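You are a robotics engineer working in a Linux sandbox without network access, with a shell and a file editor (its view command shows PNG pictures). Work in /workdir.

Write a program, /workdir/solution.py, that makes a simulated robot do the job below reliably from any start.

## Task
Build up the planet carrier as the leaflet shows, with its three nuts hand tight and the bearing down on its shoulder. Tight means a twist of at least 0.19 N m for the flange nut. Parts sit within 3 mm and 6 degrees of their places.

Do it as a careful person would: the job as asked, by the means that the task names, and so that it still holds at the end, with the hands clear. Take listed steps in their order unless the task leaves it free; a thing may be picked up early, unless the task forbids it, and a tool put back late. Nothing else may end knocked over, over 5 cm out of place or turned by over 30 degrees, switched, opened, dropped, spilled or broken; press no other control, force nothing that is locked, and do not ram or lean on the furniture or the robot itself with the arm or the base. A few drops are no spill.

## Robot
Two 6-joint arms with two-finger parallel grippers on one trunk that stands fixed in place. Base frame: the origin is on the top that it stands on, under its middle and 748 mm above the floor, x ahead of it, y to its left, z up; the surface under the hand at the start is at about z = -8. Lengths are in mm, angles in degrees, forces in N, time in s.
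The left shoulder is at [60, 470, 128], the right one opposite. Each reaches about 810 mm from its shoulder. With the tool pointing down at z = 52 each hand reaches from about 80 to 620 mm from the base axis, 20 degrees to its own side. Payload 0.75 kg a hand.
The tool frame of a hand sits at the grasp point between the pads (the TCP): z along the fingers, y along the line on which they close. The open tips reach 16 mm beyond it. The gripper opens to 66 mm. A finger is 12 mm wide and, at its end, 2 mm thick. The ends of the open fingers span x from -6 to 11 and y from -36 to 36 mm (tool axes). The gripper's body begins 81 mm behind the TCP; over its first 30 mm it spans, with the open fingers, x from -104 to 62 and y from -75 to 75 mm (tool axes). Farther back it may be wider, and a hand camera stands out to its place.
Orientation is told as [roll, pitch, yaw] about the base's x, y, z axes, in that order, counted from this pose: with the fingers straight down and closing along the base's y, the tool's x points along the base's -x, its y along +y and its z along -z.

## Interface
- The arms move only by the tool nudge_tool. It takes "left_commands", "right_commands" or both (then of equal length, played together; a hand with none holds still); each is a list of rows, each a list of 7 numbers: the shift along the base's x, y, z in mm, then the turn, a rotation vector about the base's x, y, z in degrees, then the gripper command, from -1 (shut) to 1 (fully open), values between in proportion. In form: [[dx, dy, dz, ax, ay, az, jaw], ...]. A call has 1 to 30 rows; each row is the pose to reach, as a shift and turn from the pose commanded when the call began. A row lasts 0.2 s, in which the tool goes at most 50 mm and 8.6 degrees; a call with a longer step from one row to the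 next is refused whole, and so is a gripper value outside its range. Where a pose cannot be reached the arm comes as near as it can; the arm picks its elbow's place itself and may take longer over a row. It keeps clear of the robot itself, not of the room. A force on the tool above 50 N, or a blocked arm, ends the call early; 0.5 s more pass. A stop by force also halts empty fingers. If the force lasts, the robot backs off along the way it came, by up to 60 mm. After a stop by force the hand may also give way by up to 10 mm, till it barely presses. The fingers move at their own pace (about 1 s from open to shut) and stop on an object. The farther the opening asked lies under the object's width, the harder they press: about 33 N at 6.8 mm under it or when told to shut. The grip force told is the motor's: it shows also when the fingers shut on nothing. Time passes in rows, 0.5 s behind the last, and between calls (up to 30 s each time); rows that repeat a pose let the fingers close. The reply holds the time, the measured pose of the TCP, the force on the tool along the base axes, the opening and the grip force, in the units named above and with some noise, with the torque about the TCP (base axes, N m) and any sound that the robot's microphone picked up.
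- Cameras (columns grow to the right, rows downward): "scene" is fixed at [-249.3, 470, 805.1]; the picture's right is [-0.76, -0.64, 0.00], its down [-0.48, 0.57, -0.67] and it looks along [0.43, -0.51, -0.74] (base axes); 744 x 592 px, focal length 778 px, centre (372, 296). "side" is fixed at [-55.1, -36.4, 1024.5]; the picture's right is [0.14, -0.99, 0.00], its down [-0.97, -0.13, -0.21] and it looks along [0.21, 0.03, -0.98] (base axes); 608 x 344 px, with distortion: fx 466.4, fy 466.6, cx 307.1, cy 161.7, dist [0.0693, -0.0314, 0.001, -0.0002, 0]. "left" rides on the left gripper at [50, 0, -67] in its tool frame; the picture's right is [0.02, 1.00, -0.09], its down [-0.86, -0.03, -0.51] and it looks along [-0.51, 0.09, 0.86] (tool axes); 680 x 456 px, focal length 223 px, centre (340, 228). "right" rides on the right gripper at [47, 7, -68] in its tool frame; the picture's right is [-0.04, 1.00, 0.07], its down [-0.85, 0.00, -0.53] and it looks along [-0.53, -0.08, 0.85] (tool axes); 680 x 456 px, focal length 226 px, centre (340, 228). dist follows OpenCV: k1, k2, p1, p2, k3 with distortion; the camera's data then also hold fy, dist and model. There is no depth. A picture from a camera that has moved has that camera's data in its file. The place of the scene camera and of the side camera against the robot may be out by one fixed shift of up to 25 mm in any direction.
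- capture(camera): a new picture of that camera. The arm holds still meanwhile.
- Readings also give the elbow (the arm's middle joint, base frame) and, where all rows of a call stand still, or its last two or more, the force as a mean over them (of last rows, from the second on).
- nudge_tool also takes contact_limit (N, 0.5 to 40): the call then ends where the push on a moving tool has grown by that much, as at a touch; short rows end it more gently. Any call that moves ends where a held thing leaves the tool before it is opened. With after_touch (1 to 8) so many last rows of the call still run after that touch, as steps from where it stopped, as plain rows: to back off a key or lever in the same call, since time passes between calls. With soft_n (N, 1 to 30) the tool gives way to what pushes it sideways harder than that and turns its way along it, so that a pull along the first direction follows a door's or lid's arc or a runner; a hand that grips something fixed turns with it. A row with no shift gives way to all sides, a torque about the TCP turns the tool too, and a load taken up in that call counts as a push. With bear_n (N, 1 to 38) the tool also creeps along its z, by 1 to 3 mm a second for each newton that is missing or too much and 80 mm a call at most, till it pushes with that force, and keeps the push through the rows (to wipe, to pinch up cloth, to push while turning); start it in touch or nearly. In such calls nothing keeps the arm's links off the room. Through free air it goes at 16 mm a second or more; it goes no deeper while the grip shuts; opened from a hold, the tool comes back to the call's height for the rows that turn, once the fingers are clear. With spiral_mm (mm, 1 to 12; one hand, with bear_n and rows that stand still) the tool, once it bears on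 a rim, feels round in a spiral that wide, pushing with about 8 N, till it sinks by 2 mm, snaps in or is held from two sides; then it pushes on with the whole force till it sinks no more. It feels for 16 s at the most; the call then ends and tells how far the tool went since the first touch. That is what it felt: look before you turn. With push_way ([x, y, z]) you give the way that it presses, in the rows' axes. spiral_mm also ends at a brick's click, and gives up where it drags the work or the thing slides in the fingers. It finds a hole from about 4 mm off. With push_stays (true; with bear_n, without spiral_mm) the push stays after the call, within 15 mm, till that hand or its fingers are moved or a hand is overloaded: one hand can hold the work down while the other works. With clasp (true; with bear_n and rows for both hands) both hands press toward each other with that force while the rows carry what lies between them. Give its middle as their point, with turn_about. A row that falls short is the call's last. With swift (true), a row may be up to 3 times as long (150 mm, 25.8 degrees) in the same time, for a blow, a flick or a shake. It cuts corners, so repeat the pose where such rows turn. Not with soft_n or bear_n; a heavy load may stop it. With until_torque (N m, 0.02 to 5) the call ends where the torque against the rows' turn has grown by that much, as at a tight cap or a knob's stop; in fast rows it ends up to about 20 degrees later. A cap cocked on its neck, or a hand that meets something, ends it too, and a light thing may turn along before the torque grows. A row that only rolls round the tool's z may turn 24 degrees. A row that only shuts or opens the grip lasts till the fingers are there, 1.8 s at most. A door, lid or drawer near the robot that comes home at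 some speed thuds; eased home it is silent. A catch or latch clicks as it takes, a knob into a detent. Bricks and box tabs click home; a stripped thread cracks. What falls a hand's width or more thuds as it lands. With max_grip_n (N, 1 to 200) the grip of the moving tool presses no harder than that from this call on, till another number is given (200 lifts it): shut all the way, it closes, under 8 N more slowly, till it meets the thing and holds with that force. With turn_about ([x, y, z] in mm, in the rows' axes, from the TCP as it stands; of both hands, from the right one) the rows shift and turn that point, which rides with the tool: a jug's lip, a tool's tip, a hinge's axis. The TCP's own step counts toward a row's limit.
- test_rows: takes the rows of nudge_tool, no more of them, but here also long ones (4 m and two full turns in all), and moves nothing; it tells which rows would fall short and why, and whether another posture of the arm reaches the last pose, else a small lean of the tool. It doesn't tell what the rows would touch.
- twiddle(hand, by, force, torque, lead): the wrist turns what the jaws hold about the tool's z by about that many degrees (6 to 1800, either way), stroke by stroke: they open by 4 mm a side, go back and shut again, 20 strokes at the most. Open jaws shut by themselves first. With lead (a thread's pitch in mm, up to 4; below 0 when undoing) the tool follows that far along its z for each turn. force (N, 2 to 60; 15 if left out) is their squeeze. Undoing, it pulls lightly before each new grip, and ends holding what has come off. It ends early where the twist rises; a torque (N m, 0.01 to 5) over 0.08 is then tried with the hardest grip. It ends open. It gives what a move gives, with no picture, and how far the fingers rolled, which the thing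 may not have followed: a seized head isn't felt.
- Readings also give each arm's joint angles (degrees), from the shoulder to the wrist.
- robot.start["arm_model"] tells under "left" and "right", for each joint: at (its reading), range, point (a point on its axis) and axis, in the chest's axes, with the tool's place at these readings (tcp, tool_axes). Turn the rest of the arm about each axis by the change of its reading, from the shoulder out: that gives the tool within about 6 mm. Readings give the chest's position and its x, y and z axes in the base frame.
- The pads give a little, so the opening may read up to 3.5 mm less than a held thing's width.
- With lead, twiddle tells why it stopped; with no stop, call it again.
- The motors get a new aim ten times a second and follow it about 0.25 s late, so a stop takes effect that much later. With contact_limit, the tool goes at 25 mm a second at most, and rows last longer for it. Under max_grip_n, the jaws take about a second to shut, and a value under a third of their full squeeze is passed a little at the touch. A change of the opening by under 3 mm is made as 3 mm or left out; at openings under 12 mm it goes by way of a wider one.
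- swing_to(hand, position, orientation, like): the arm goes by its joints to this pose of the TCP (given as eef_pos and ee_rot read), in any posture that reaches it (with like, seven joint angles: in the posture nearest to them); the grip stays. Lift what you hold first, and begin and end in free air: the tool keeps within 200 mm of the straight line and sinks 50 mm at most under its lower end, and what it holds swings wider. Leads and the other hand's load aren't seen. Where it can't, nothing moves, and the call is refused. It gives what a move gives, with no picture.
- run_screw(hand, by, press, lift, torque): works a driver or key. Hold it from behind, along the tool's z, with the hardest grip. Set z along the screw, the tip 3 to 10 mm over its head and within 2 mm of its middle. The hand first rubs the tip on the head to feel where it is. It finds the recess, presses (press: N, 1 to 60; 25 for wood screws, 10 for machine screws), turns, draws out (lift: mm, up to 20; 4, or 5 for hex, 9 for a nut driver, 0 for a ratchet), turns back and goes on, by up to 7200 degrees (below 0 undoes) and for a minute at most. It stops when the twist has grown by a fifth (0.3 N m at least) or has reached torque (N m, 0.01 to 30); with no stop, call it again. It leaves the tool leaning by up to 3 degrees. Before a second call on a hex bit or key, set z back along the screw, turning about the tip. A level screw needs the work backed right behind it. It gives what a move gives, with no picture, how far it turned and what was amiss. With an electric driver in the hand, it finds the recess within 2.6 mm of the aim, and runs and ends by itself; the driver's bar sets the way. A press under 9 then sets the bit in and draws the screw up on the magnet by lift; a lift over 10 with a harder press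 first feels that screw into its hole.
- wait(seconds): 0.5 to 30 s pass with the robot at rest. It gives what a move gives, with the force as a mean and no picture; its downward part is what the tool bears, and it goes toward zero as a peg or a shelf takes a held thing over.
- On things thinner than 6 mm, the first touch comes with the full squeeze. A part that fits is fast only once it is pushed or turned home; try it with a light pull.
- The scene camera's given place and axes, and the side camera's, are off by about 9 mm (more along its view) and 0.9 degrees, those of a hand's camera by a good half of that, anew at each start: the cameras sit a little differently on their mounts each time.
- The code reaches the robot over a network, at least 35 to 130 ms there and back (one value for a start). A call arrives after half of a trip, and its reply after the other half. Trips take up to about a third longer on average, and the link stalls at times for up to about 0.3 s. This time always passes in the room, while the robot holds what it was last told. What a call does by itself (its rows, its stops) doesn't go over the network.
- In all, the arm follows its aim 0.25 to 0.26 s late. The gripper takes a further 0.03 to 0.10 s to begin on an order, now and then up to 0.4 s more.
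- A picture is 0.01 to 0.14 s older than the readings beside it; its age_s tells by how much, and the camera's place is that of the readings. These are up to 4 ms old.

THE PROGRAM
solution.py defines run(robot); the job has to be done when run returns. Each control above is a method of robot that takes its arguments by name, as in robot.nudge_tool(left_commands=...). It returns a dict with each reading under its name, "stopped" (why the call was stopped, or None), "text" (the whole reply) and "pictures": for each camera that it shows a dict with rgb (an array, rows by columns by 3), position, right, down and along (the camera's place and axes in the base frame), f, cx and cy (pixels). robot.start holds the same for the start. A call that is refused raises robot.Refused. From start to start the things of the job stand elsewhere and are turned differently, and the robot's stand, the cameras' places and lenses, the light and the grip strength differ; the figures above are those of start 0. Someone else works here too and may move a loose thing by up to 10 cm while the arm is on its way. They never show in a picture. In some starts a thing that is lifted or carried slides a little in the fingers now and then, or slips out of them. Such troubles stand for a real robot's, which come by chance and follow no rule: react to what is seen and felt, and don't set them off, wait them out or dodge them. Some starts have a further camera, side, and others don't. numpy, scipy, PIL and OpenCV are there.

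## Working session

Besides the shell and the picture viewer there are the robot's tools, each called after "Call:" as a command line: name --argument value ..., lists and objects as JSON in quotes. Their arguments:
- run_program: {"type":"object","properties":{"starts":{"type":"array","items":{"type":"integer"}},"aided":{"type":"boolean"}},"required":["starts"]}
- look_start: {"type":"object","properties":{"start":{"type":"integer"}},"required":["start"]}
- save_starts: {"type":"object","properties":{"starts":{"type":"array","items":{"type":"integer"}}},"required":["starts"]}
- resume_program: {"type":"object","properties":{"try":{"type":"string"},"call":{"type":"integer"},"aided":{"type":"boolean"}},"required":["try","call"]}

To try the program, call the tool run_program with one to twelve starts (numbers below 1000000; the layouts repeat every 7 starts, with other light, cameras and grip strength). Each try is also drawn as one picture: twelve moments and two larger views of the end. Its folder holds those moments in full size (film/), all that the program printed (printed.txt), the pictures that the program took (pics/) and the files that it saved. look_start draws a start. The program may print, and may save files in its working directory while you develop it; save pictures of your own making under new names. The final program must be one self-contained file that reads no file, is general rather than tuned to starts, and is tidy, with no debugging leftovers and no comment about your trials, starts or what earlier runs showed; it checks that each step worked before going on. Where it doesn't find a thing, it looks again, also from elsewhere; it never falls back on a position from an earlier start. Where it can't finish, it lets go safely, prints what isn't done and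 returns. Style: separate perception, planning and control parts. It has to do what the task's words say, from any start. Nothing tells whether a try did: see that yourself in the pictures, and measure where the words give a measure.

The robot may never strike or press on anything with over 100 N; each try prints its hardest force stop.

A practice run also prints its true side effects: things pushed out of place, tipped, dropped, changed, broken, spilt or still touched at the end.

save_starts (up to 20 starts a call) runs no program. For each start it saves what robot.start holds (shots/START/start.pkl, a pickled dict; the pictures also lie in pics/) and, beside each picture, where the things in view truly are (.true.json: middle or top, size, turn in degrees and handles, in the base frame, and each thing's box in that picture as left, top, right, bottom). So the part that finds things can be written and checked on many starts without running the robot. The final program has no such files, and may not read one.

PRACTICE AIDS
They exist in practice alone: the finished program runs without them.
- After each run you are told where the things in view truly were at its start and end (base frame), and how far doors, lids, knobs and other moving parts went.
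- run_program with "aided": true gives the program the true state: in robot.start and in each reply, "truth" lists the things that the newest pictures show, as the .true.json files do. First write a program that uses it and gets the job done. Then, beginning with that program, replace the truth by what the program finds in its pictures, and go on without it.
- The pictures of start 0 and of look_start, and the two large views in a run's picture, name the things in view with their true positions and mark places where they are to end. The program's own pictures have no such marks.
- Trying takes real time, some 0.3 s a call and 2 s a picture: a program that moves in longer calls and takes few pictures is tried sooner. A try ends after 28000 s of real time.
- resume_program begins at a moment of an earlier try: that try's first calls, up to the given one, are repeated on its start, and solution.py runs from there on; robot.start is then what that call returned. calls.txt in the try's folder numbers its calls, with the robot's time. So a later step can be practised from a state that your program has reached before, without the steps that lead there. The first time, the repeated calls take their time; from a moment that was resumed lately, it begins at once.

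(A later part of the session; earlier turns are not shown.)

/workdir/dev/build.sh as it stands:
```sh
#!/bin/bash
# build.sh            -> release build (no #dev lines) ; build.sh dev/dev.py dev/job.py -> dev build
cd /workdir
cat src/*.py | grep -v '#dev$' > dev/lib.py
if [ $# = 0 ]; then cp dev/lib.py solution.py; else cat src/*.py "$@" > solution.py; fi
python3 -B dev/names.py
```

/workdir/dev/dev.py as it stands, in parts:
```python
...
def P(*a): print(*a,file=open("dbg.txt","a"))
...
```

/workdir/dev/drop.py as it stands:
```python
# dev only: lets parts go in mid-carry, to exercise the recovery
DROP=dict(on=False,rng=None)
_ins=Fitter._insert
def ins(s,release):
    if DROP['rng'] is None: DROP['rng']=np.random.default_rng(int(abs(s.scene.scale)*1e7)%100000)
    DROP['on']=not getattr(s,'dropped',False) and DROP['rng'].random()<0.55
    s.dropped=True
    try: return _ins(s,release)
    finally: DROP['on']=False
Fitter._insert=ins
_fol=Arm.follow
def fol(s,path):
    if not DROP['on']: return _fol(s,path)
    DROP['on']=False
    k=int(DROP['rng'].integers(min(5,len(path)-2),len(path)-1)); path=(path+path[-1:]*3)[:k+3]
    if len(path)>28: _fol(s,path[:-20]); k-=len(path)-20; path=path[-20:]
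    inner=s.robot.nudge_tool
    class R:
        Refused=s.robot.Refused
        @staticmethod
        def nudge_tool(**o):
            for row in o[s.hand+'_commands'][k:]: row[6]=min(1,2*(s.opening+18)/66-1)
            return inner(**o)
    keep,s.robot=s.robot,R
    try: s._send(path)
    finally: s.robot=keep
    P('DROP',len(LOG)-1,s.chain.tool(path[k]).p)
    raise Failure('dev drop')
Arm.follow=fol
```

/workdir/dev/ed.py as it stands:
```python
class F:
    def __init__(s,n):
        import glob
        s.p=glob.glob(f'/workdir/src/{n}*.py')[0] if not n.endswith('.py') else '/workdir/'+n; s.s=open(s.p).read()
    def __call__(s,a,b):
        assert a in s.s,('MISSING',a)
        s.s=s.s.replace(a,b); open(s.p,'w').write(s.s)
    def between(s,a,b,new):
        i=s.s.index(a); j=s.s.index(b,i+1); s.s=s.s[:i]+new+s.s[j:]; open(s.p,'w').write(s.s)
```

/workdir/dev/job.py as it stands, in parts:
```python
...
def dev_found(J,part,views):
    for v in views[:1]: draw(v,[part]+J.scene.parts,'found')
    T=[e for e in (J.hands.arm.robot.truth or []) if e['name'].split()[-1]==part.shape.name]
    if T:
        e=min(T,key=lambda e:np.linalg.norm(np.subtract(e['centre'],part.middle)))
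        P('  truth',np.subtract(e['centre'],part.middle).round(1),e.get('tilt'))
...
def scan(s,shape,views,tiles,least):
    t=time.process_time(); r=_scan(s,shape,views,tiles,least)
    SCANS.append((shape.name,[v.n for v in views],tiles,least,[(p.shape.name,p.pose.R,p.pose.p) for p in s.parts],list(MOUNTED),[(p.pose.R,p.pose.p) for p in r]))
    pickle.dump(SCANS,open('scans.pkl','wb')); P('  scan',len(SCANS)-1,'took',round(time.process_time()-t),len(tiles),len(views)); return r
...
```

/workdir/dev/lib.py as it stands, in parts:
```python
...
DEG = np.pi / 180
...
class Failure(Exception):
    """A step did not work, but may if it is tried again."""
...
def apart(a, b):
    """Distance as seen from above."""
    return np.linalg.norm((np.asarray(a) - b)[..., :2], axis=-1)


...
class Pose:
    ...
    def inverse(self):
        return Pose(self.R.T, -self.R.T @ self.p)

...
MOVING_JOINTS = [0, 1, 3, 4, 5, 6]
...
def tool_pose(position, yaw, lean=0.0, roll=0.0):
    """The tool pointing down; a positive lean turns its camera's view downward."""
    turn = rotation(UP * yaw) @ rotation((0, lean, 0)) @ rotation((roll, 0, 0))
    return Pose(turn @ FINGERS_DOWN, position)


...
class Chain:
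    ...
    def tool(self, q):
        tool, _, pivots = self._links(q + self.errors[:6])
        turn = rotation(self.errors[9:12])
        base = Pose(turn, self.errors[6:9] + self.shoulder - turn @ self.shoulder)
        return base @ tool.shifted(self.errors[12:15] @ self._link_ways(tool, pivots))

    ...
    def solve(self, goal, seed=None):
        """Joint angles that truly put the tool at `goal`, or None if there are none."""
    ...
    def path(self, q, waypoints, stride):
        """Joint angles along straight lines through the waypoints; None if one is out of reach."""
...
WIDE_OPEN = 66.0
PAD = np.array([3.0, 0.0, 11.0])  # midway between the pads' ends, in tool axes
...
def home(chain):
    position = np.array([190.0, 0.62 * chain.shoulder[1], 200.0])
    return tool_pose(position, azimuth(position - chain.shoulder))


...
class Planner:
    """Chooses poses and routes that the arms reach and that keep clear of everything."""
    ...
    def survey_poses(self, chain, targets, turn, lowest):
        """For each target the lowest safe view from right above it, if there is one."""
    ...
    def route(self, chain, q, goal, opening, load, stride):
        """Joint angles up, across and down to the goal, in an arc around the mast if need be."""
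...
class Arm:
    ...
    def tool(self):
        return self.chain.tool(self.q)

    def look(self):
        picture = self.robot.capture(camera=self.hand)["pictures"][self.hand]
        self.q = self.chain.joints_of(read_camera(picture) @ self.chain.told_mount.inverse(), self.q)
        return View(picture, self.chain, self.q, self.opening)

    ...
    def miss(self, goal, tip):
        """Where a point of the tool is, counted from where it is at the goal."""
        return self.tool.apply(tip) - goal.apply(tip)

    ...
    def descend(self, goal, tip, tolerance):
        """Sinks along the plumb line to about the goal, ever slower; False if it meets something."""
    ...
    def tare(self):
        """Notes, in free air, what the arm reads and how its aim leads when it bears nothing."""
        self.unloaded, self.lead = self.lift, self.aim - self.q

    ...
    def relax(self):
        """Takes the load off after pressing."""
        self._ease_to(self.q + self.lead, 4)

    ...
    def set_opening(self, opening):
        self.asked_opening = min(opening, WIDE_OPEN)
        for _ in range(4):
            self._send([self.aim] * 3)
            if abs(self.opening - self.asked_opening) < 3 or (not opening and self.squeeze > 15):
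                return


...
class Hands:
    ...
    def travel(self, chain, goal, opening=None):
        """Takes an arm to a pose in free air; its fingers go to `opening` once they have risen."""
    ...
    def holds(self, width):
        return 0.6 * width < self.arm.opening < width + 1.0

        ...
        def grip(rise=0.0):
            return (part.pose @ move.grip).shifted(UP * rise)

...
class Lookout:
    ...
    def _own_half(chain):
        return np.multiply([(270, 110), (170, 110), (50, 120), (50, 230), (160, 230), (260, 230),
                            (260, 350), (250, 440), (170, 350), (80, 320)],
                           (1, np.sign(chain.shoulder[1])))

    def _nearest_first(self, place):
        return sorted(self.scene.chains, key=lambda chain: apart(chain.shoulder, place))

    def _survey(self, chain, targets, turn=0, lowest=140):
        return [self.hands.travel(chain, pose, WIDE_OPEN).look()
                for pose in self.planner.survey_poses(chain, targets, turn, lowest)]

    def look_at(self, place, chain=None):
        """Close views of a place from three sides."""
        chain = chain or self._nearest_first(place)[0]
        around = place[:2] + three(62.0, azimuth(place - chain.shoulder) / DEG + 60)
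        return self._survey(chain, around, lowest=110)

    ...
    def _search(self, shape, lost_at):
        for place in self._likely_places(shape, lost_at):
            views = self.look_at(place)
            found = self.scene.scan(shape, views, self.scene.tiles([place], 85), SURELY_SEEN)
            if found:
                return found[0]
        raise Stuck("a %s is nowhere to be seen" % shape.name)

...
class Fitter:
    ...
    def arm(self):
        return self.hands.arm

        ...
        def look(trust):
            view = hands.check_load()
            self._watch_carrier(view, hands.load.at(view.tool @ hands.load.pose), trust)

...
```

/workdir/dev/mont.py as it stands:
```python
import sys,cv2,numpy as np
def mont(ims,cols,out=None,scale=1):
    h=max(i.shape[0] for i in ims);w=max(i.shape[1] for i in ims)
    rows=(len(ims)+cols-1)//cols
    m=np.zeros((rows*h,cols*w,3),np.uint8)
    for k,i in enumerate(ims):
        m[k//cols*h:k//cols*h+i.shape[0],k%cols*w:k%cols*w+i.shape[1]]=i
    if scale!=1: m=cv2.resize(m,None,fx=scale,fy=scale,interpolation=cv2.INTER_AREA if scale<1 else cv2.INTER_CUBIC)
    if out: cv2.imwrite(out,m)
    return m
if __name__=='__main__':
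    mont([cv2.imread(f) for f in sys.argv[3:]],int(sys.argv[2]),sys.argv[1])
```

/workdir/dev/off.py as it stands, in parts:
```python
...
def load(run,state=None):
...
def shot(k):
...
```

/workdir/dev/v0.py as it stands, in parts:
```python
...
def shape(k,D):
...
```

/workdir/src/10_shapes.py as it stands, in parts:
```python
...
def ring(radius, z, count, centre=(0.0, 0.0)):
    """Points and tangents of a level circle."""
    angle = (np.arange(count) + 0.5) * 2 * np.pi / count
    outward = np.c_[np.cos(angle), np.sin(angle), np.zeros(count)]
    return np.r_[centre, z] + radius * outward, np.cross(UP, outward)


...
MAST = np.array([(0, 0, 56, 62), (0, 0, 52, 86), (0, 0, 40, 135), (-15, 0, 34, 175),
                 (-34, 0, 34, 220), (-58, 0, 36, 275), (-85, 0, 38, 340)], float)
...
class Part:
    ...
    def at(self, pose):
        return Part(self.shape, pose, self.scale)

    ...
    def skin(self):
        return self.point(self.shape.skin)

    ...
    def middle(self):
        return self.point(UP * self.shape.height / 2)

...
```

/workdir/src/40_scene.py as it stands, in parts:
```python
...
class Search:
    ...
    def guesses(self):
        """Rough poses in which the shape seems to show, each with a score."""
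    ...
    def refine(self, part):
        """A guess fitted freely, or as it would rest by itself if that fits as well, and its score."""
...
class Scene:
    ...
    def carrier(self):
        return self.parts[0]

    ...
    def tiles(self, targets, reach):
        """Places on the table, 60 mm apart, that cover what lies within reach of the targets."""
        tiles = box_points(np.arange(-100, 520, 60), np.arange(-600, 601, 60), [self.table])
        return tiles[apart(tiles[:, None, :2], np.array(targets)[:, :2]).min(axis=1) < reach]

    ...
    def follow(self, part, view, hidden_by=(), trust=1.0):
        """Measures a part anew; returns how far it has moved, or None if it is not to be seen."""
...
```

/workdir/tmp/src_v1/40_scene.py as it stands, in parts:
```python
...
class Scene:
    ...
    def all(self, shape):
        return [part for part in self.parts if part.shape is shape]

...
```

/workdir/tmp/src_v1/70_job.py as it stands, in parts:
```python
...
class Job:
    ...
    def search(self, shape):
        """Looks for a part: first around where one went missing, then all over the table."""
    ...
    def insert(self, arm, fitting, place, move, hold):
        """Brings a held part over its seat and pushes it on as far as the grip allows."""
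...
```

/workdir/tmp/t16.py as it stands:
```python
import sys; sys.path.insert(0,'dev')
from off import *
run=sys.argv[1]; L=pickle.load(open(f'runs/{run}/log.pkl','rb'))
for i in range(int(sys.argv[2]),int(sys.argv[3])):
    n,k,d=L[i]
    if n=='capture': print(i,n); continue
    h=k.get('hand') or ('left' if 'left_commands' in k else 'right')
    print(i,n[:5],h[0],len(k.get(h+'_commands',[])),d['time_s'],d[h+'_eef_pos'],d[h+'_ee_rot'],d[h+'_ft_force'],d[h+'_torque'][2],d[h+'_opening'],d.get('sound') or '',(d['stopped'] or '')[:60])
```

```bash
cd /workdir
cat > tmp/t25.py <<'E'
import sys; sys.path.insert(0,'dev')
from off import *
L,ch,S,mk=load('019_start15')
q,rd=mk.q(459,'right'); c=ch['right']; print(q/DEG, c.limits.T/DEG)
for i in range(439,460,2): print(i,mk.q(i,'right')[0]/DEG)
import glob
for f in glob.glob('runs/01[6-9]_*/log.pkl'):
    L=pickle.load(open(f,'rb'))
    for i,(n,k,d) in enumerate(L):
        if any('out of reach' in x for x in d):
            h='left' if 'left_commands' in k else 'right'; print(f,i,h,d[h+'_eef_pos'],d[h+'_joint angles'],[d[x] for x in d if 'out of reach' in x])
E
python3 -B tmp/t25.py
```

```text
[ 83.03   6.32 118.5   16.39  47.91 147.48] [[-175. -104.    2. -175. -105. -175.]
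 [ 175.   70.  178.  175.  126.  175.]]
439 [ 82.28  13.47  89.55  15.21  75.19 131.12]
441 [ 82.3    4.68 104.13  14.49  74.97 142.27]
443 [ 82.39   0.81 111.93  14.13  62.2  149.09]
445 [ 82.65   0.79 113.71  14.61  57.41 150.39]
447 [ 82.9    1.75 114.6   14.62  55.52 150.42]
449 [ 83.13   3.16 115.71  14.57  53.29 150.01]
451 [ 83.15   4.39 116.77  14.77  51.3  149.2 ]
453 [ 83.15   5.18 117.27  15.07  50.01 148.82]
455 [ 83.14   5.78 117.67  15.58  49.23 147.82]
457 [ 83.     5.99 118.11  16.62  48.54 146.71]
459 [ 83.03   6.32 118.5   16.39  47.91 147.48]
runs/019_start9/log.pkl 242 left [-32.2, 370.5, 102.5] [126.0, -28.7, 0.0, 143.1, 4.8, 79.2, 11.8] ["row 3 (row 3: the arm would meet the robot's body; short by 15.0 mm and 5.0 degrees)"]
runs/019_start15/log.pkl 380 right [65.2, -499.1, 169.8] [-59.1, -58.4, 0.0, 143.1, -3.2, 108.9, 9.0] ["row 10 (row 10: the arm would meet the robot's body; short by 4.0 mm and 3.0 degrees)"]
runs/019_start15/log.pkl 381 right [65.1, -499.0, 169.8] [-59.1, -58.4, 0.0, 143.1, -3.2, 108.9, 9.0] ["row 1 (row 1: the arm would meet the robot's body; short by 13.0 mm and 8.0 degrees)"]
runs/019_start15/log.pkl 401 right [31.2, -335.8, 197.0] [94.4, -53.9, 0.0, 136.7, 5.4, 83.9, 174.6] ['row 5 (row 5: joint 6 at its end (1 is at the shoulder); short by 12.0 mm and 1.0 degrees)']
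runs/019_start15/log.pkl 405 right [29.5, -436.1, 198.6] [44.4, -71.6, 0.0, 139.4, 14.6, 114.4, 105.6] ["row 2 (row 2: the arm would meet the robot's body; short by 25.0 mm and 5.0 degrees)"]
runs/019_start15/log.pkl 407 right [30.4, -436.5, 198.7] [38.3, -71.6, 0.0, 139.4, 14.4, 115.8, 100.0] ["row 2 (row 2: the arm would meet the robot's body; short by 23.0 mm and 4.0 degrees)"]
runs/019_start15/log.pkl 409 right [30.4, -439.7, 198.5] [25.6, -71.7, 0.0, 139.4, 13.2, 119.0, 87.7] ["row 2 (row 2: the arm can't take that pose from this posture; short by 29.0 mm and 4.0 degrees)"]
runs/019_start15/log.pkl 411 right [30.3, -442.9, 198.5] [15.6, -71.8, 0.0, 139.4, 11.5, 121.3, 75.9] ["row 2 (row 2: the arm can't take that pose from this posture; short by 16.0 mm and 6.0 degrees)"]
runs/019_start15/log.pkl 413 right [28.2, -440.9, 199.0] [25.8, -72.0, 0.0, 139.4, 13.4, 119.6, 86.7] ["row 2 (row 2: the arm can't take that pose from this posture; short by 24.0 mm and 3.0 degrees)"]
runs/019_start15/log.pkl 415 right [26.5, -440.5, 198.8] [33.6, -72.0, 0.0, 139.4, 14.2, 118.2, 94.5] ["row 2 (row 2: the arm can't take that pose from this posture; short by 18.0 mm and 6.0 degrees)"]
runs/019_start15/log.pkl 417 right [40.1, -437.3, 199.0] [-5.0, -70.6, 0.0, 139.4, 10.6, 122.2, 58.8] ["row 2 (row 2: the arm would meet the robot's body; short by 4.0 mm and 1.0 degrees)"]
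runs/019_start15/log.pkl 426 right [40.1, -437.8, 198.6] [-6.4, -70.5, 0.0, 139.5, 10.2, 122.4, 57.3] ["row 1 (row 1: the arm would meet the robot's body; short by 23.0 mm and 7.0 degrees)"]
runs/019_start15/log.pkl 429 right [40.9, -437.4, 228.0] [-4.6, -67.3, 0.0, 133.3, 11.0, 125.8, 60.2] ['row 1 (row 1: joint 5 at its end (1 is at the shoulder); short by 14.0 mm and 7.0 degrees)']
runs/019_start15/log.pkl 430 right [40.9, -438.5, 228.0] [-3.8, -67.3, 0.0, 133.3, 10.8, 125.7, 59.8] ['row 1 (row 1: joint 5 at its end (1 is at the shoulder); short by 11.0 mm and 6.0 degrees)']
runs/019_start15/log.pkl 432 right [41.4, -437.2, 236.9] [1.2, -66.5, 0.0, 131.3, 11.9, 125.8, 65.7] ['row 1 (row 1: joint 5 at its end (1 is at the shoulder); short by 21.0 mm and 0.0 degrees)']
runs/019_start15/log.pkl 433 right [41.4, -437.0, 237.0] [1.3, -66.5, 0.0, 131.2, 12.0, 125.8, 65.9] ['row 1 (row 1: joint 5 at its end (1 is at the shoulder); short by 14.0 mm and 7.0 degrees)']
```

```bash
cd /workdir && cat > tmp/t25.py <<'E'
import sys; sys.path.insert(0,'dev')
from off import *
L,ch,S,mk=load('019_start15')
q,rd=mk.q(459,'right'); c=ch['right']; PL=Planner(S)
try: print(len(PL.route(c,q,home(c),29,None,33)))
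except Failure as f: print(f)
# what was the aim?
T=None
for i in range(438,460):
    n,k,d=L[i]
    if n=='nudge_tool': print(i,np.round(k['right_commands'][-1],1))
E
python3 -B tmp/t25.py
```

```text
21
438 [ 0.  -0.   1.1 -0.  -0.  -0.   1. ]
439 [ -56.   278.6  -32.1   -4.4   -2.9 -139.4   -0.1]
441 [ -5.6 -72.6 -11.6  -7.8   0.3 -11.   -0.1]
442 [ 2.9 -3.7 -8.2  3.3 -1.5 -6.2 -0.1]
443 [ 1.3  7.5 -6.1  3.2 -0.6 -3.4 -0.1]
444 [-0.3  4.5 -5.8  1.4 -0.1 -1.5 -0.1]
445 [-0.2  2.3 -5.7  0.6 -0.2 -0.3 -0.1]
446 [-0.5  1.7 -5.7  0.  -0.1 -0.2 -0.1]
447 [ 0.2  0.4 -5.9 -0.2 -0.1 -0.  -0.1]
448 [ 0.1  0.5 -6.  -0.1 -0.1  0.1 -0.1]
449 [-0.1 -0.1 -6.1 -0.1 -0.1  0.3 -0.1]
450 [ 0.5 -0.4 -6.3 -0.  -0.1  0.1 -0.1]
451 [ 0.4 -0.5 -6.3 -0.2  0.   0.1 -0.1]
452 [ 0.2  0.1 -4.7  0.   0.1 -0.  -0.1]
453 [ 0.  -0.2 -3.6 -0.1  0.1 -0.  -0.1]
454 [ 0.   0.  -2.9 -0.   0.1  0.1 -0.1]
455 [ 0.2  0.3 -1.8  0.2 -0.  -0.  -0.1]
456 [ 0.   0.2 -1.3  0.1  0.  -0.1 -0.1]
457 [-0.  -0.1 -1.1  0.   0.  -0.  -0.1]
458 [ 0.4  0.4 -1.1  0.1 -0.  -0.3 -0.1]
459 [ 0.   0.3 -1.1 -0.   0.1 -0.4 -0.1]
```

```bash
cd /workdir && cp -r src tmp/src_ctx5 && python3 -B - <<'E'
import sys; sys.path.insert(0,'dev')
from ed import F
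f=F('00')
f('import copy\n','import contextlib\nimport copy\n')
f('''class Stuck(Exception):''','''class NoWay(Failure):
    """An arm can't get to a pose."""


class Stuck(Exception):''')
f=F('20')
f('''        self.limits = np.radians(model["range"])[MOVING_JOINTS]
''','''        self.limits = np.radians(model["range"])[MOVING_JOINTS]
        self.limits[1, 0], self.limits[2, 1] = -55 * DEG, 142 * DEG  # folded more, it meets itself
''')
f=F('40')
f('''SEEN = 0.3
''','''SUSPECTED = 0.2
SEEN = 0.3
''')
f('''        trials = [search.refine(part) for search, part, _ in guesses[:40]]
''','''        trials = [search.refine(part) for search, part, _ in guesses[:40]]
''')
f('''        guesses = sorted(((search, *guess) for search in searches for guess in search.guesses()),
                         key=lambda guess: -guess[2])
''','''        guesses = [(search, part, score) for search in searches for part, score in search.guesses()
                   if all(apart(part.middle, chain.shoulder) > 130 for chain in self.chains)]
        guesses.sort(key=lambda guess: -guess[2])
''')
f=F('50')
f('''    axis, length, floor = part.pose.R[:, 2], part.shape.height, part.skin[:, 2].min()
''','''    axis, length, floor = part.pose.R[:, 2], part.shape.height, part.skin[:, 2].min() + 1
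''')
f('if rise < 3.5 and','if rise < 4.5 and')
f('raise Failure("the arm has no way there")','raise NoWay("the arm has no way there")')
f=F('60')
f('''        self.stopped = reply["stopped"]
''','''        fell_short = self.hand + " hand out of reach" in reply.get("text", "")
        self.stopped = reply["stopped"] or (fell_short and "fell short of a pose")
''')
f('''        except self.robot.Refused as refusal:  #dev
            P('SWING REFUSED', refusal); return  #dev
        except self.robot.Refused:
            return
''','''        except self.robot.Refused:
            P('SWING REFUSED')  #dev
            return
''')
f('''            raise Failure("a pose is out of reach")''','''            raise NoWay("a pose is out of reach")''')
f.between('''        self._confirm(part, 4.0)
''','''    def check_load''','''        self._confirm(part, 4.0)
        if arm.descend(grip(over_top), PAD, 2.0):
            self._confirm(part, 1.5 if part.is_upright else 3.0)
            arm.tare()
            if not arm.descend(grip(), PAD, 0.8):
                arm.relax()
        if arm.miss(grip(), PAD)[2] > 3.5:
            self._give_up_on(part, "the fingers met something beside the %s")
        arm.set_opening(0.0)
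        P('shut', arm.miss(grip(), PAD), arm.opening - move.width)  #dev
        if not self.holds(move.width):
            self._give_up_on(part, "the fingers missed the %s")
        self.scene.follow(part, arm.look(), trust=2.0)
        self.scene.parts.remove(part)
        self.load, self.taken_at = part.at(arm.tool.inverse() @ part.pose), arm.tool

    def _confirm(self, part, leeway):
        moved = self.scene.follow(part, self.arm.look(), trust=2.0)
        if moved is None:
            self._give_up_on(part, "the %s is gone")
        if moved > leeway:
            raise Failure("the %s has moved" % part.shape.name)

    def _give_up_on(self, part, reason):
        """Forgets where a part was thought to be, so that it is looked for anew."""
        self.scene.parts.remove(part)
        raise Failure(reason % part.shape.name)

''')
f=F('70')
f('''        return [self.hands.travel(chain, pose, WIDE_OPEN).look()
                for pose in self.planner.survey_poses(chain, targets, turn, lowest)]
''','''        views = []
        for pose in self.planner.survey_poses(chain, targets, turn, lowest):
            with contextlib.suppress(NoWay):
                views.append(self.hands.travel(chain, pose, WIDE_OPEN).look())
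        return views
''')
f.between('''    def _search(self, shape, lost_at):''','''# ====''','''    def _search(self, shape, lost_at):
        for suspect in self._suspects(shape, lost_at):
            place = np.r_[suspect.middle[:2], self.scene.table]
            views = self.look_at(place)
            found = self.scene.scan(shape, views, [place], SEEN)
            if found:
                P('FOUND', self.hands.arm.robot.n, shape.name, found[0].middle, round(found[0].pose.tilt / DEG)); dev_found(self, found[0], views)  #dev
                return found[0]
        raise Stuck("a %s is nowhere to be seen" % shape.name)

    def _suspects(self, shape, lost_at):
        """What may be a missing part: first near where it was lost, then in wider and wider looks."""
        scene, rounds = self.scene, []
        chains = self._nearest_first(scene.carrier.pose.p if lost_at is None else lost_at)
        if lost_at is not None:
            views = self.look_at(lost_at)
            yield from scene.scan(shape, views, scene.tiles([lost_at], 85), SUSPECTED)[:2]
            rounds.append((chains[0], ring(75, 0, 6, lost_at[:2])[0], 0))
        for turn, chain in itertools.product((0, 50), chains):
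            rounds.append((chain, np.vstack([[(100, 0), (280, 0)], self._own_half(chain)]), turn))
        for chain, targets, turn in rounds:
            views = self._survey(chain, targets, turn)
            yield from scene.scan(shape, views, scene.tiles(targets, 130), SUSPECTED)[:3]


''')
E
grep -n "WORK_AREA\|130 for" src/*.py | head; dev/build.sh dev/dev.py dev/job.py dev/drop.py; cat tmp/feas.py; python3 -B - <<'E'
import pickle
st=pickle.load(open('/workdir/shots/0/start.pkl','rb')); print(st.keys()); print(st['stopped'], st['text'][:200])
E
```

```text
src/40_scene.py:7:WORK_AREA = (-60.0, -520.0, 400.0, 520.0)
src/40_scene.py:149:                  for part in spot(CARRIER, [view], scale, self.table, WORK_AREA, 2, pitch=2.0)]
src/40_scene.py:238:        for part in spot(shape, views, self.scale, self.table, WORK_AREA, 3 * len(self.parts) + 6):
src/40_scene.py:257:                   if all(apart(part.middle, chain.shoulder) > 130 for chain in self.chains)]
import sys; sys.path.insert(0,'dev')
from off import *
for k in map(int,sys.argv[1:]):
    st,ch,S,T=shot(k); Pl=Planner(S); t0=time.time(); out=[]; nm={c:h[0] for h,c in ch.items()}
    lf=[e for e in T.values() if e['name']=='leaflet'][0]; LP=Pose.upright((*lf['centre'][:2],S.table),(lf['yaw']+90)*DEG); W,D,H=lf['size']
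    def lead(c,path,w):
        m=1e9
        for q in path:
            p=LP.inverse().apply(c.tool(q).apply(gripper_points(w)))
            d=-(p[:,0]+D/2)*np.sin(55*DEG)+p[:,2]*np.cos(55*DEG)
            m=min(m,np.maximum.reduce([d,np.abs(p[:,1])-W/2,p[:,2]-H]).min())
        return m
    Q={c:c.solve(home(c)) for c in ch.values()}
    allp=S.parts; S.parts=allp[:1]
    for c in ch.values():
        cal=list(Pl.calibration_poses(c)); sv=Pl.survey_poses(c,Lookout._own_half(c),0,140); q=Q[c]; m=1e9
        for p in cal+sv:
            path=Pl.route(c,q,p,66,None,33.); q=path[-1]; m=min(m,lead(c,path,66))
        out.append('cal%d sv%d h%d L%d'%(len(cal),len(sv),max(p.p[2] for p in sv),m))
    S.parts=allp; LM=[]
    def go(m,end):
        c=m.chain; g=m.part.pose@m.grip; w=m.opening
        p1=Pl.route(c,Q[c],g.shifted(UP*45),w,None,33.)
        c1=min(Pl.clearance(c.tool(q),w) for q in p1)
        S.parts.remove(m.part); ld=m.part.at(m.grip.inverse())
        p2=Pl.route(c,c.solve(g),m.release.shifted(UP*end),m.part.width,ld,20.); Q[c]=p2[-1]
        c2=min(Pl.clearance(c.tool(q),m.part.width) for q in p2); LM.append(lead(c,p1+p2+[c.solve(g),c.solve(m.release)],w))
        lean=round(180-g.tilt/DEG)
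        return '%s%s%s'%(nm[c],'/%d'%lean if lean else '', '(c%d,%d,r%d,%d)'%(c1,c2,len(p1),len(p2)) if min(c1,c2)<5 or max(len(p1),len(p2))>36 else '')
    for f in LEAFLET:
        out.append(f.shape.name)
        for pl in f.places:
            seated=S.seated(f,pl)
            if not S.loose(f.shape): out.append('none'); continue
            m=Pl.plan_mounting(S.loose(f.shape),seated)
            if m is None:
                m=next(filter(None,(Pl.plan_rescue(p,seated) for p in S.loose(f.shape))),None)
                if m is None: out.append('STUCK%s'%[p.pose.p[:2].tolist() for p in S.loose(f.shape)]); S.parts.remove(S.loose(f.shape)[0]); continue
                out.append('shift:'+go(m,36)+'o%d t%.0f'%(m.opening-m.width,(m.release@m.grip.inverse()).tilt/DEG)); m.part.pose=m.release@m.grip.inverse(); S.parts.append(m.part)
                m=Pl.plan_mounting(S.loose(f.shape),seated)
            out.append(go(m,36+(f.entry-f.seat)))
            if f.shape is NUT:
                a,b=Pl.roll_range(m.chain,m.chain.solve(m.release.shifted(UP*9)),30*S.scale); out[-1]+='[%d]'%((b-a)/DEG)
            S.note_mounted(f,pl)
    print(k,' '.join(out),'L%d %.0fs'%(min(LM),time.time()-t0),flush=True)
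dict_keys(['stopped', 'text', 'time_s', 'left_eef_pos', 'left_ee_rot', 'left_ft_force', 'left_torque', 'left_opening', 'left_grasp_force', 'left_joint angles', 'left_elbow', 'right_eef_pos', 'right_ee_rot', 'right_ft_force', 'right_torque', 'right_opening', 'right_grasp_force', 'right_joint angles', 'right_elbow', 'chest position', 'chest axes', 'pictures', 'arm_model'])
None time_s: 0.0
left_eef_pos: [375.9, 180.6, 205.1]
left_ee_rot: [0.9, 1.0, -0.3]
left_ft_force: [0.3, -0.9, 0.3]
left_torque: [-0.01, 0.0, -0.02]
left_opening: 65.9
left_grasp_force: 0.1
left_joint angle
```

```bash
cd /workdir && sed -i 's/reply.get("text", "")/reply["text"]/' src/60_arm.py && dev/build.sh dev/dev.py dev/job.py dev/drop.py; (python3 -B tmp/feas.py 0 1 2 3 & python3 -B tmp/feas.py 4 5 6; wait) | cut -c1-330
```

```text
0 cal10 sv10 h132 L125 cal12 sv10 h132 L163 pin l l l/8 bush l l l/8 gear l l l/8 cover r nut r[325] shift:r/8o14 t0 r[214] shift:r/24o14 t0 r[325] bearing shift:r/32o13 t0 r L53 19s
4 cal11 sv10 h131 L80 cal11 sv10 h131 L82 pin l l shift:l/16o13 t0 l bush l shift:l/16(c6,6,r20,47)o14 t0 l shift:l/24o14 t0 r gear l l shift:l/32o14 t0 l cover r nut r[325] r[324] shift:r/8o14 t0 r[325] bearing r L24 31s
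1 cal10 sv10 h136 L144 cal14 sv10 h136 L143 pin l/8 shift:l/24o13 t0 r shift:l/16o13 t0 r bush r l l/8 gear r l l/8 cover r nut shift:r/16o14 t0 r[330] shift:r/16o14 t0 r[324] shift:r/8o14 t0 r[325] bearing STUCK[[216.0, -459.0]] L81 28s
5 cal12 sv10 h133 L132 cal10 sv10 h133 L134 pin l l l bush l l shift:l/32o14 t0 l gear l l shift:l/40o14 t0 l cover r nut shift:r/24o14 t0 l[330] r[325] shift:r/8o14 t0 l[330] bearing r L31 22s
2 cal11 sv10 h133 L36 cal12 sv10 h163 L112 pin l l l bush l l/8 shift:l/24o14 t0 l gear l l/8 shift:l/24(c25,15,r16,45)o14 t0 l cover r nut shift:r/32(c4,4,r27,45)o14 t0 l[180] shift:r/8o14 t0 l[325] shift:r/32o14 t0 r[330] bearing r/8 L-2 26s
6 cal10 sv10 h134 L114 cal12 sv10 h134 L115 pin l l l bush l shift:l/16o14 t0 l shift:l/32o14 t0 l gear l l l cover r nut r[330] r[195] r[324] bearing shift:r/24o14 t0 r L25 26s
3 cal9 sv10 h136 L80 cal12 sv10 h136 L98 pin l l shift:l/24o14 t0 l bush l l l gear l l l/8 cover r nut r[330] r[329] shift:r/32o14 t0 r[324] bearing shift:r/40o14 t0 r L21 20s
```

```bash
cd /workdir && cat > tmp/t26.py <<'E'
import sys; sys.path.insert(0,'dev')
from off import *
for k in range(20):
    st,ch,S,T=shot(k)
    d=sorted((round(min(apart(p.pose.p,c.shoulder) for c in ch.values())),p.shape.name,p.pose.p[:2].round().tolist()) for p in S.parts)
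    print(k,d[:2], 'mast',sorted((round(apart(p.pose.p,np.zeros(3))),p.shape.name) for p in S.parts)[:2])
st,ch,S,T=shot(1); c=ch['right']; c.limits[2,1]=178*DEG; c.limits[1,0]=-100*DEG
for r in (130,156,180):
  for lean in (-16,-8,0,8,16):
    print(r,lean,[ (c.solve(tool_pose((60+r,-470,z),0,lean*DEG))/DEG)[[1,2,4]].round().tolist() for z in (10,50,100,150)])
E
python3 -B tmp/t26.py
```

```text
0 [(160, 'bearing', [185.0, -370.0]), (178, 'nut', [68.0, -292.0])] mast [(132, 'pin'), (147, 'bush')]
1 [(156, 'bearing', [216.0, -459.0]), (211, 'nut', [33.0, -261.0])] mast [(82, 'pin'), (98, 'pin')]
2 [(166, 'nut', [76.0, -305.0]), (182, 'bush', [92.0, 291.0])] mast [(83, 'nut'), (156, 'pin')]
3 [(162, 'nut', [55.0, -308.0]), (171, 'bearing', [209.0, -387.0])] mast [(130, 'nut'), (151, 'bush')]
4 [(156, 'gear', [180.0, 371.0]), (177, 'bush', [108.0, 300.0])] mast [(108, 'bush'), (142, 'pin')]
5 [(146, 'gear', [178.0, 384.0]), (157, 'bush', [74.0, 314.0])] mast [(94, 'nut'), (180, 'pin')]
6 [(155, 'bush', [112.0, 324.0]), (184, 'bearing', [191.0, -341.0])] mast [(131, 'nut'), (146, 'pin')]
7 [(160, 'bearing', [185.0, -370.0]), (178, 'nut', [68.0, -292.0])] mast [(132, 'pin'), (147, 'bush')]
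8 [(156, 'bearing', [216.0, -459.0]), (211, 'nut', [33.0, -261.0])] mast [(82, 'pin'), (98, 'pin')]
9 [(166, 'nut', [76.0, -305.0]), (182, 'bush', [92.0, 291.0])] mast [(83, 'nut'), (156, 'pin')]
10 [(162, 'nut', [55.0, -308.0]), (171, 'bearing', [209.0, -387.0])] mast [(130, 'nut'), (151, 'bush')]
11 [(156, 'gear', [180.0, 371.0]), (176, 'bush', [108.0, 301.0])] mast [(108, 'bush'), (142, 'pin')]
12 [(146, 'gear', [178.0, 384.0]), (157, 'bush', [74.0, 314.0])] mast [(94, 'nut'), (180, 'pin')]
13 [(155, 'bush', [112.0, 324.0]), (184, 'bearing', [191.0, -341.0])] mast [(131, 'nut'), (146, 'pin')]
14 [(160, 'bearing', [185.0, -370.0]), (178, 'nut', [68.0, -292.0])] mast [(132, 'pin'), (147, 'bush')]
15 [(156, 'bearing', [216.0, -459.0]), (211, 'nut', [33.0, -261.0])] mast [(82, 'pin'), (98, 'pin')]
16 [(166, 'nut', [76.0, -305.0]), (182, 'bush', [92.0, 291.0])] mast [(83, 'nut'), (156, 'pin')]
17 [(162, 'nut', [55.0, -308.0]), (171, 'bearing', [209.0, -387.0])] mast [(130, 'nut'), (151, 'bush')]
18 [(156, 'gear', [180.0, 371.0]), (177, 'bush', [108.0, 300.0])] mast [(108, 'bush'), (142, 'pin')]
19 [(146, 'gear', [178.0, 384.0]), (157, 'bush', [74.0, 314.0])] mast [(94, 'nut'), (180, 'pin')]
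130 -16 [[-43.0, 171.0, 35.0], [-52.0, 165.0, 51.0], [-58.0, 157.0, 65.0], [-59.0, 147.0, 75.0]]
130 -8 [[-34.0, 167.0, 40.0], [-44.0, 161.0, 55.0], [-49.0, 153.0, 68.0], [-51.0, 144.0, 79.0]]
130 0 [[-27.0, 162.0, 45.0], [-35.0, 157.0, 58.0], [-42.0, 150.0, 72.0], [-45.0, 141.0, 84.0]]
130 8 [[-19.0, 157.0, 50.0], [-28.0, 153.0, 63.0], [-34.0, 146.0, 76.0], [-38.0, 138.0, 88.0]]
130 16 [[-12.0, 153.0, 55.0], [-20.0, 149.0, 67.0], [-27.0, 143.0, 80.0], [-31.0, 136.0, 92.0]]
156 -16 [[-33.0, 167.0, 30.0], [-43.0, 162.0, 45.0], [-49.0, 154.0, 59.0], [-52.0, 145.0, 70.0]]
156 -8 [[-26.0, 162.0, 36.0], [-36.0, 158.0, 50.0], [-42.0, 150.0, 64.0], [-45.0, 142.0, 75.0]]
156 0 [[-20.0, 157.0, 43.0], [-28.0, 153.0, 55.0], [-35.0, 146.0, 69.0], [-38.0, 138.0, 80.0]]
156 8 [[-14.0, 153.0, 49.0], [-22.0, 149.0, 61.0], [-28.0, 142.0, 74.0], [-32.0, 135.0, 85.0]]
156 16 [[-7.0, 148.0, 56.0], [-15.0, 145.0, 66.0], [-22.0, 139.0, 79.0], [-26.0, 132.0, 90.0]]
180 -16 [[-26.0, 163.0, 26.0], [-35.0, 159.0, 41.0], [-42.0, 151.0, 55.0], [-46.0, 143.0, 67.0]]
180 -8 [[-21.0, 158.0, 34.0], [-29.0, 154.0, 47.0], [-36.0, 147.0, 61.0], [-39.0, 139.0, 72.0]]
180 0 [[-15.0, 153.0, 42.0], [-23.0, 149.0, 54.0], [-29.0, 143.0, 67.0], [-33.0, 135.0, 78.0]]
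180 8 [[-9.0, 148.0, 49.0], [-17.0, 145.0, 60.0], [-23.0, 139.0, 72.0], [-27.0, 131.0, 84.0]]
180 16 [[-3.0, 143.0, 56.0], [-10.0, 140.0, 66.0], [-17.0, 135.0, 78.0], [-21.0, 128.0, 89.0]]
```

```bash
cd /workdir && python3 -B - <<'E'
import pickle,glob,numpy as np
for f in sorted(glob.glob('runs/01[6-9]_*/log.pkl')):
    L=pickle.load(open(f,'rb')); o=[]
    for h in ('left','right'):
        R=[(d[h+'_joint angles'][3],i,d[h+'_eef_pos'],d[h+'_joint angles']) for i,(n,k,d) in enumerate(L) if h+'_joint angles' in d]
        m=max(R); o.append((h[0],m[1],np.round(m[2]).astype(int).tolist(),np.round(m[3]).astype(int).tolist(), min(r[3][1] for r in R)))
    print(f[5:-8],o)
E
python3 -B tmp/t16.py 019_start9 238 246 | cut -c1-150
```

```text
016_start0 [('l', 113, [76, 234, 30], [86, -9, 0, 142, 0, 46, 0], -26.4), ('r', 961, [68, -293, 13], [87, -16, 0, 153, 0, 43, 27], -27.6)]
016_start3 [('l', 201, [94, 301, 32], [81, -20, 0, 151, -2, 50, -5], -28.0), ('r', 1073, [56, -308, 16], [92, -20, 0, 156, -1, 44, 25], -29.9)]
017_start1 [('l', 165, [55, 308, 133], [88, -27, 0, 135, 3, 83, 3], -26.8), ('r', 186, [192, -303, 193], [56, -25, 0, 122, -4, 87, 4], -26.1)]
017_start2 [('l', 52, [85, 316, 132], [79, -26, 0, 135, 1, 85, -6], -26.4), ('r', 101, [98, -336, 131], [76, -31, 0, 139, -1, 85, -5], -31.2)]
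017_start5 [('l', 45, [250, 408, 133], [28, -23, 0, 132, -10, 78, -55], -26.0), ('r', 92, [104, -295, 130], [78, -22, 0, 132, -2, 82, -5], -26.3)]
017_start6 [('l', 45, [71, 292, 133], [84, -22, 0, 132, 2, 84, 2], -26.1), ('r', 92, [76, -304, 131], [86, -24, 0, 134, -1, 84, 2], -26.0)]
018_start1 [('l', 686, [74, 293, 132], [74, -26, 0, 135, 10, 80, 36], -26.6), ('r', 657, [-57, -359, 102], [133, -23, 0, 139, 3, 77, 35], -54.2)]
018_start2 [('l', 372, [94, 293, 16], [78, -15, 0, 152, 2, 45, 4], -26.3), ('r', 870, [77, -308, 12], [84, -19, 0, 156, 0, 43, 2], -31.0)]
018_start5 [('l', 636, [180, 382, 16], [36, -24, 0, 158, 0, 45, 3], -35.8), ('r', 90, [104, -295, 130], [78, -22, 0, 132, -2, 82, -6], -26.3)]
018_start6 [('l', 392, [113, 326, 16], [69, -22, 0, 157, 1, 45, -2], -30.2), ('r', 1031, [194, -344, 12], [45, -14, 0, 152, -2, 43, 4], -26.0)]
019_start10 [('l', 317, [121, 217, 22], [77, -7, 0, 142, -1, 38, -165], -26.0), ('r', 93, [79, -310, 133], [84, -26, 0, 135, 0, 84, 0], -26.1)]
019_start11 [('l', 388, [140, 85, 11], [68, 10, 0, 136, 97, 21, -125], -27.7), ('r', 86, [245, -405, 130], [27, -25, 0, 134, -8, 76, -60], -25.8)]
019_start13 [('l', 500, [114, 325, 15], [69, -21, 0, 157, 1, 45, -2], -30.2), ('r', 1312, [195, -344, 11], [44, -14, 0, 152, -2, 43, 3], -29.2)]
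019_start15 [('l', 190, [4, 224, 63], [100, -20, 0, 146, 5, 38, -12], -59.2), ('r', 325, [222, -464, 42], [14, -29, 0, 156, -13, 50, 44], -72.0)]
019_start19 [('l', 390, [159, 126, 26], [58, 5, 0, 146, 109, 31, 37], -26.2), ('r', 569, [184, -302, 101], [55, -22, 0, 137, -1, 67, -16], -26.0)]
019_start7 [('l', 158, [76, 233, 32], [86, -9, 0, 142, 0, 46, -2], -27.4), ('r', 87, [250, -414, 130], [27, -23, 0, 133, -11, 77, -54], -26.1)]
019_start8 [('l', 393, [240, 413, 133], [26, -26, 0, 134, -9, 78, -63], -26.5), ('r', 246, [180, -343, 136], [53, -30, 0, 136, -6, 79, -25], -29.9)]
019_start9 [('l', 242, [-32, 370, 102], [126, -29, 0, 143, 5, 79, 12], -51.4), ('r', 90, [81, -315, 131], [82, -27, 0, 136, 0, 84, 0], -27.1)]
238 nudge l 8 377.3 [41.6, 420.8, 189.7] [-3.1, 14.0, -125.0] [0.8, -0.1, -3.1] 0.03 66.0  
239 capture
240 nudge l 8 379.6 [-53.2, 372.5, 98.4] [-1.8, 15.0, -121.4] [2.7, 1.4, -0.6] -0.08 66.0  
241 capture
242 nudge l 14 384.2 [-32.2, 370.5, 102.5] [-1.5, 14.2, -112.8] [-2.6, -1.8, 0.4] -0.02 66.0  
243 capture
244 nudge l 13 387.9 [-119.4, 429.4, 191.3] [-1.3, 14.7, -137.5] [3.3, 0.5, -2.0] -0.08 66.0  
245 capture
```

```bash
cd /workdir && python3 -B - <<'E'
import sys; sys.path.insert(0,'dev')
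from ed import F
f=F('20')
f('''        self.limits[1, 0], self.limits[2, 1] = -55 * DEG, 142 * DEG  # folded more, it meets itself
''','''        self.limits[1, 0] = -55 * DEG  # leaning farther back, the arm meets its own stand
''')
f=F('50')
f('(*xy, 65, 150)]','(*xy, 65, 150), (*xy, 58, 260)]')
f('''        self.stand = np.vstack([MAST] + [[(*xy, 110, 25), (*xy, 65, 150), (*xy, 58, 260)] for xy in shoulders])
''','''        self.stand = np.vstack([MAST] + [SHOULDER + (*xy, 0, 0) for xy in shoulders])
''')
f=F('10')
f('''# Columns (x, y, radius, top) around the mast between the arms.
''','''# Columns (x, y, radius, top) around the mast between the arms, and around an arm's shoulder.
''')
f('''(-85, 0, 38, 340)], float)
''','''(-85, 0, 38, 340)], float)
SHOULDER = np.array([(0, 0, 110, 25), (0, 0, 65, 150), (0, 0, 58, 260)], float)
''')
E
dev/build.sh dev/dev.py dev/job.py dev/drop.py; (python3 -B tmp/feas.py 0 1 2 3 & python3 -B tmp/feas.py 4 5 6; wait) | cut -c1-330
```

```text
0 cal10 sv10 h132 L125 cal12 sv10 h132 L163 pin l l l bush l l l gear l l l cover r nut r[325] r[214] r[325] bearing r L54 11s
4 cal11 sv10 h131 L80 cal11 sv10 h131 L82 pin l l l bush l l shift:l/16(c6,6,r30,42)o14 t0 l gear l l l cover r nut r[325] r[324] r[325] bearing r L24 15s
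5 cal12 sv10 h133 L132 cal10 sv10 h133 L134 pin l l l bush l l l gear l l l cover r nut shift:r/24o14 t0 l[330] r[325] r[325] bearing r L31 11s
1 cal10 sv10 h136 L144 cal14 sv10 h136 L143 pin l/8 shift:l/24o13 t0 r shift:l/16o13 t0 r bush r l l/8 gear r l l/8 cover r nut r[330] r[324] shift:r/16o14 t0 r[325] bearing r L81 23s
6 cal10 sv10 h134 L114 cal12 sv10 h134 L115 pin l l l bush l l l gear l l l cover r nut r[330] r[195] r[324] bearing r L25 10s
2 cal11 sv10 h133 L36 cal12 sv10 h163 L112 pin l l l bush l l l gear l l l cover r nut r[179] r[325] shift:r/32(c4,4,r38,41)o14 t0 r[330] bearing r L12 13s
3 cal9 sv10 h136 L80 cal12 sv10 h136 L98 pin l l l bush l l l gear l l l cover r nut r[330] r[329] r[324] bearing r L21 10s
```

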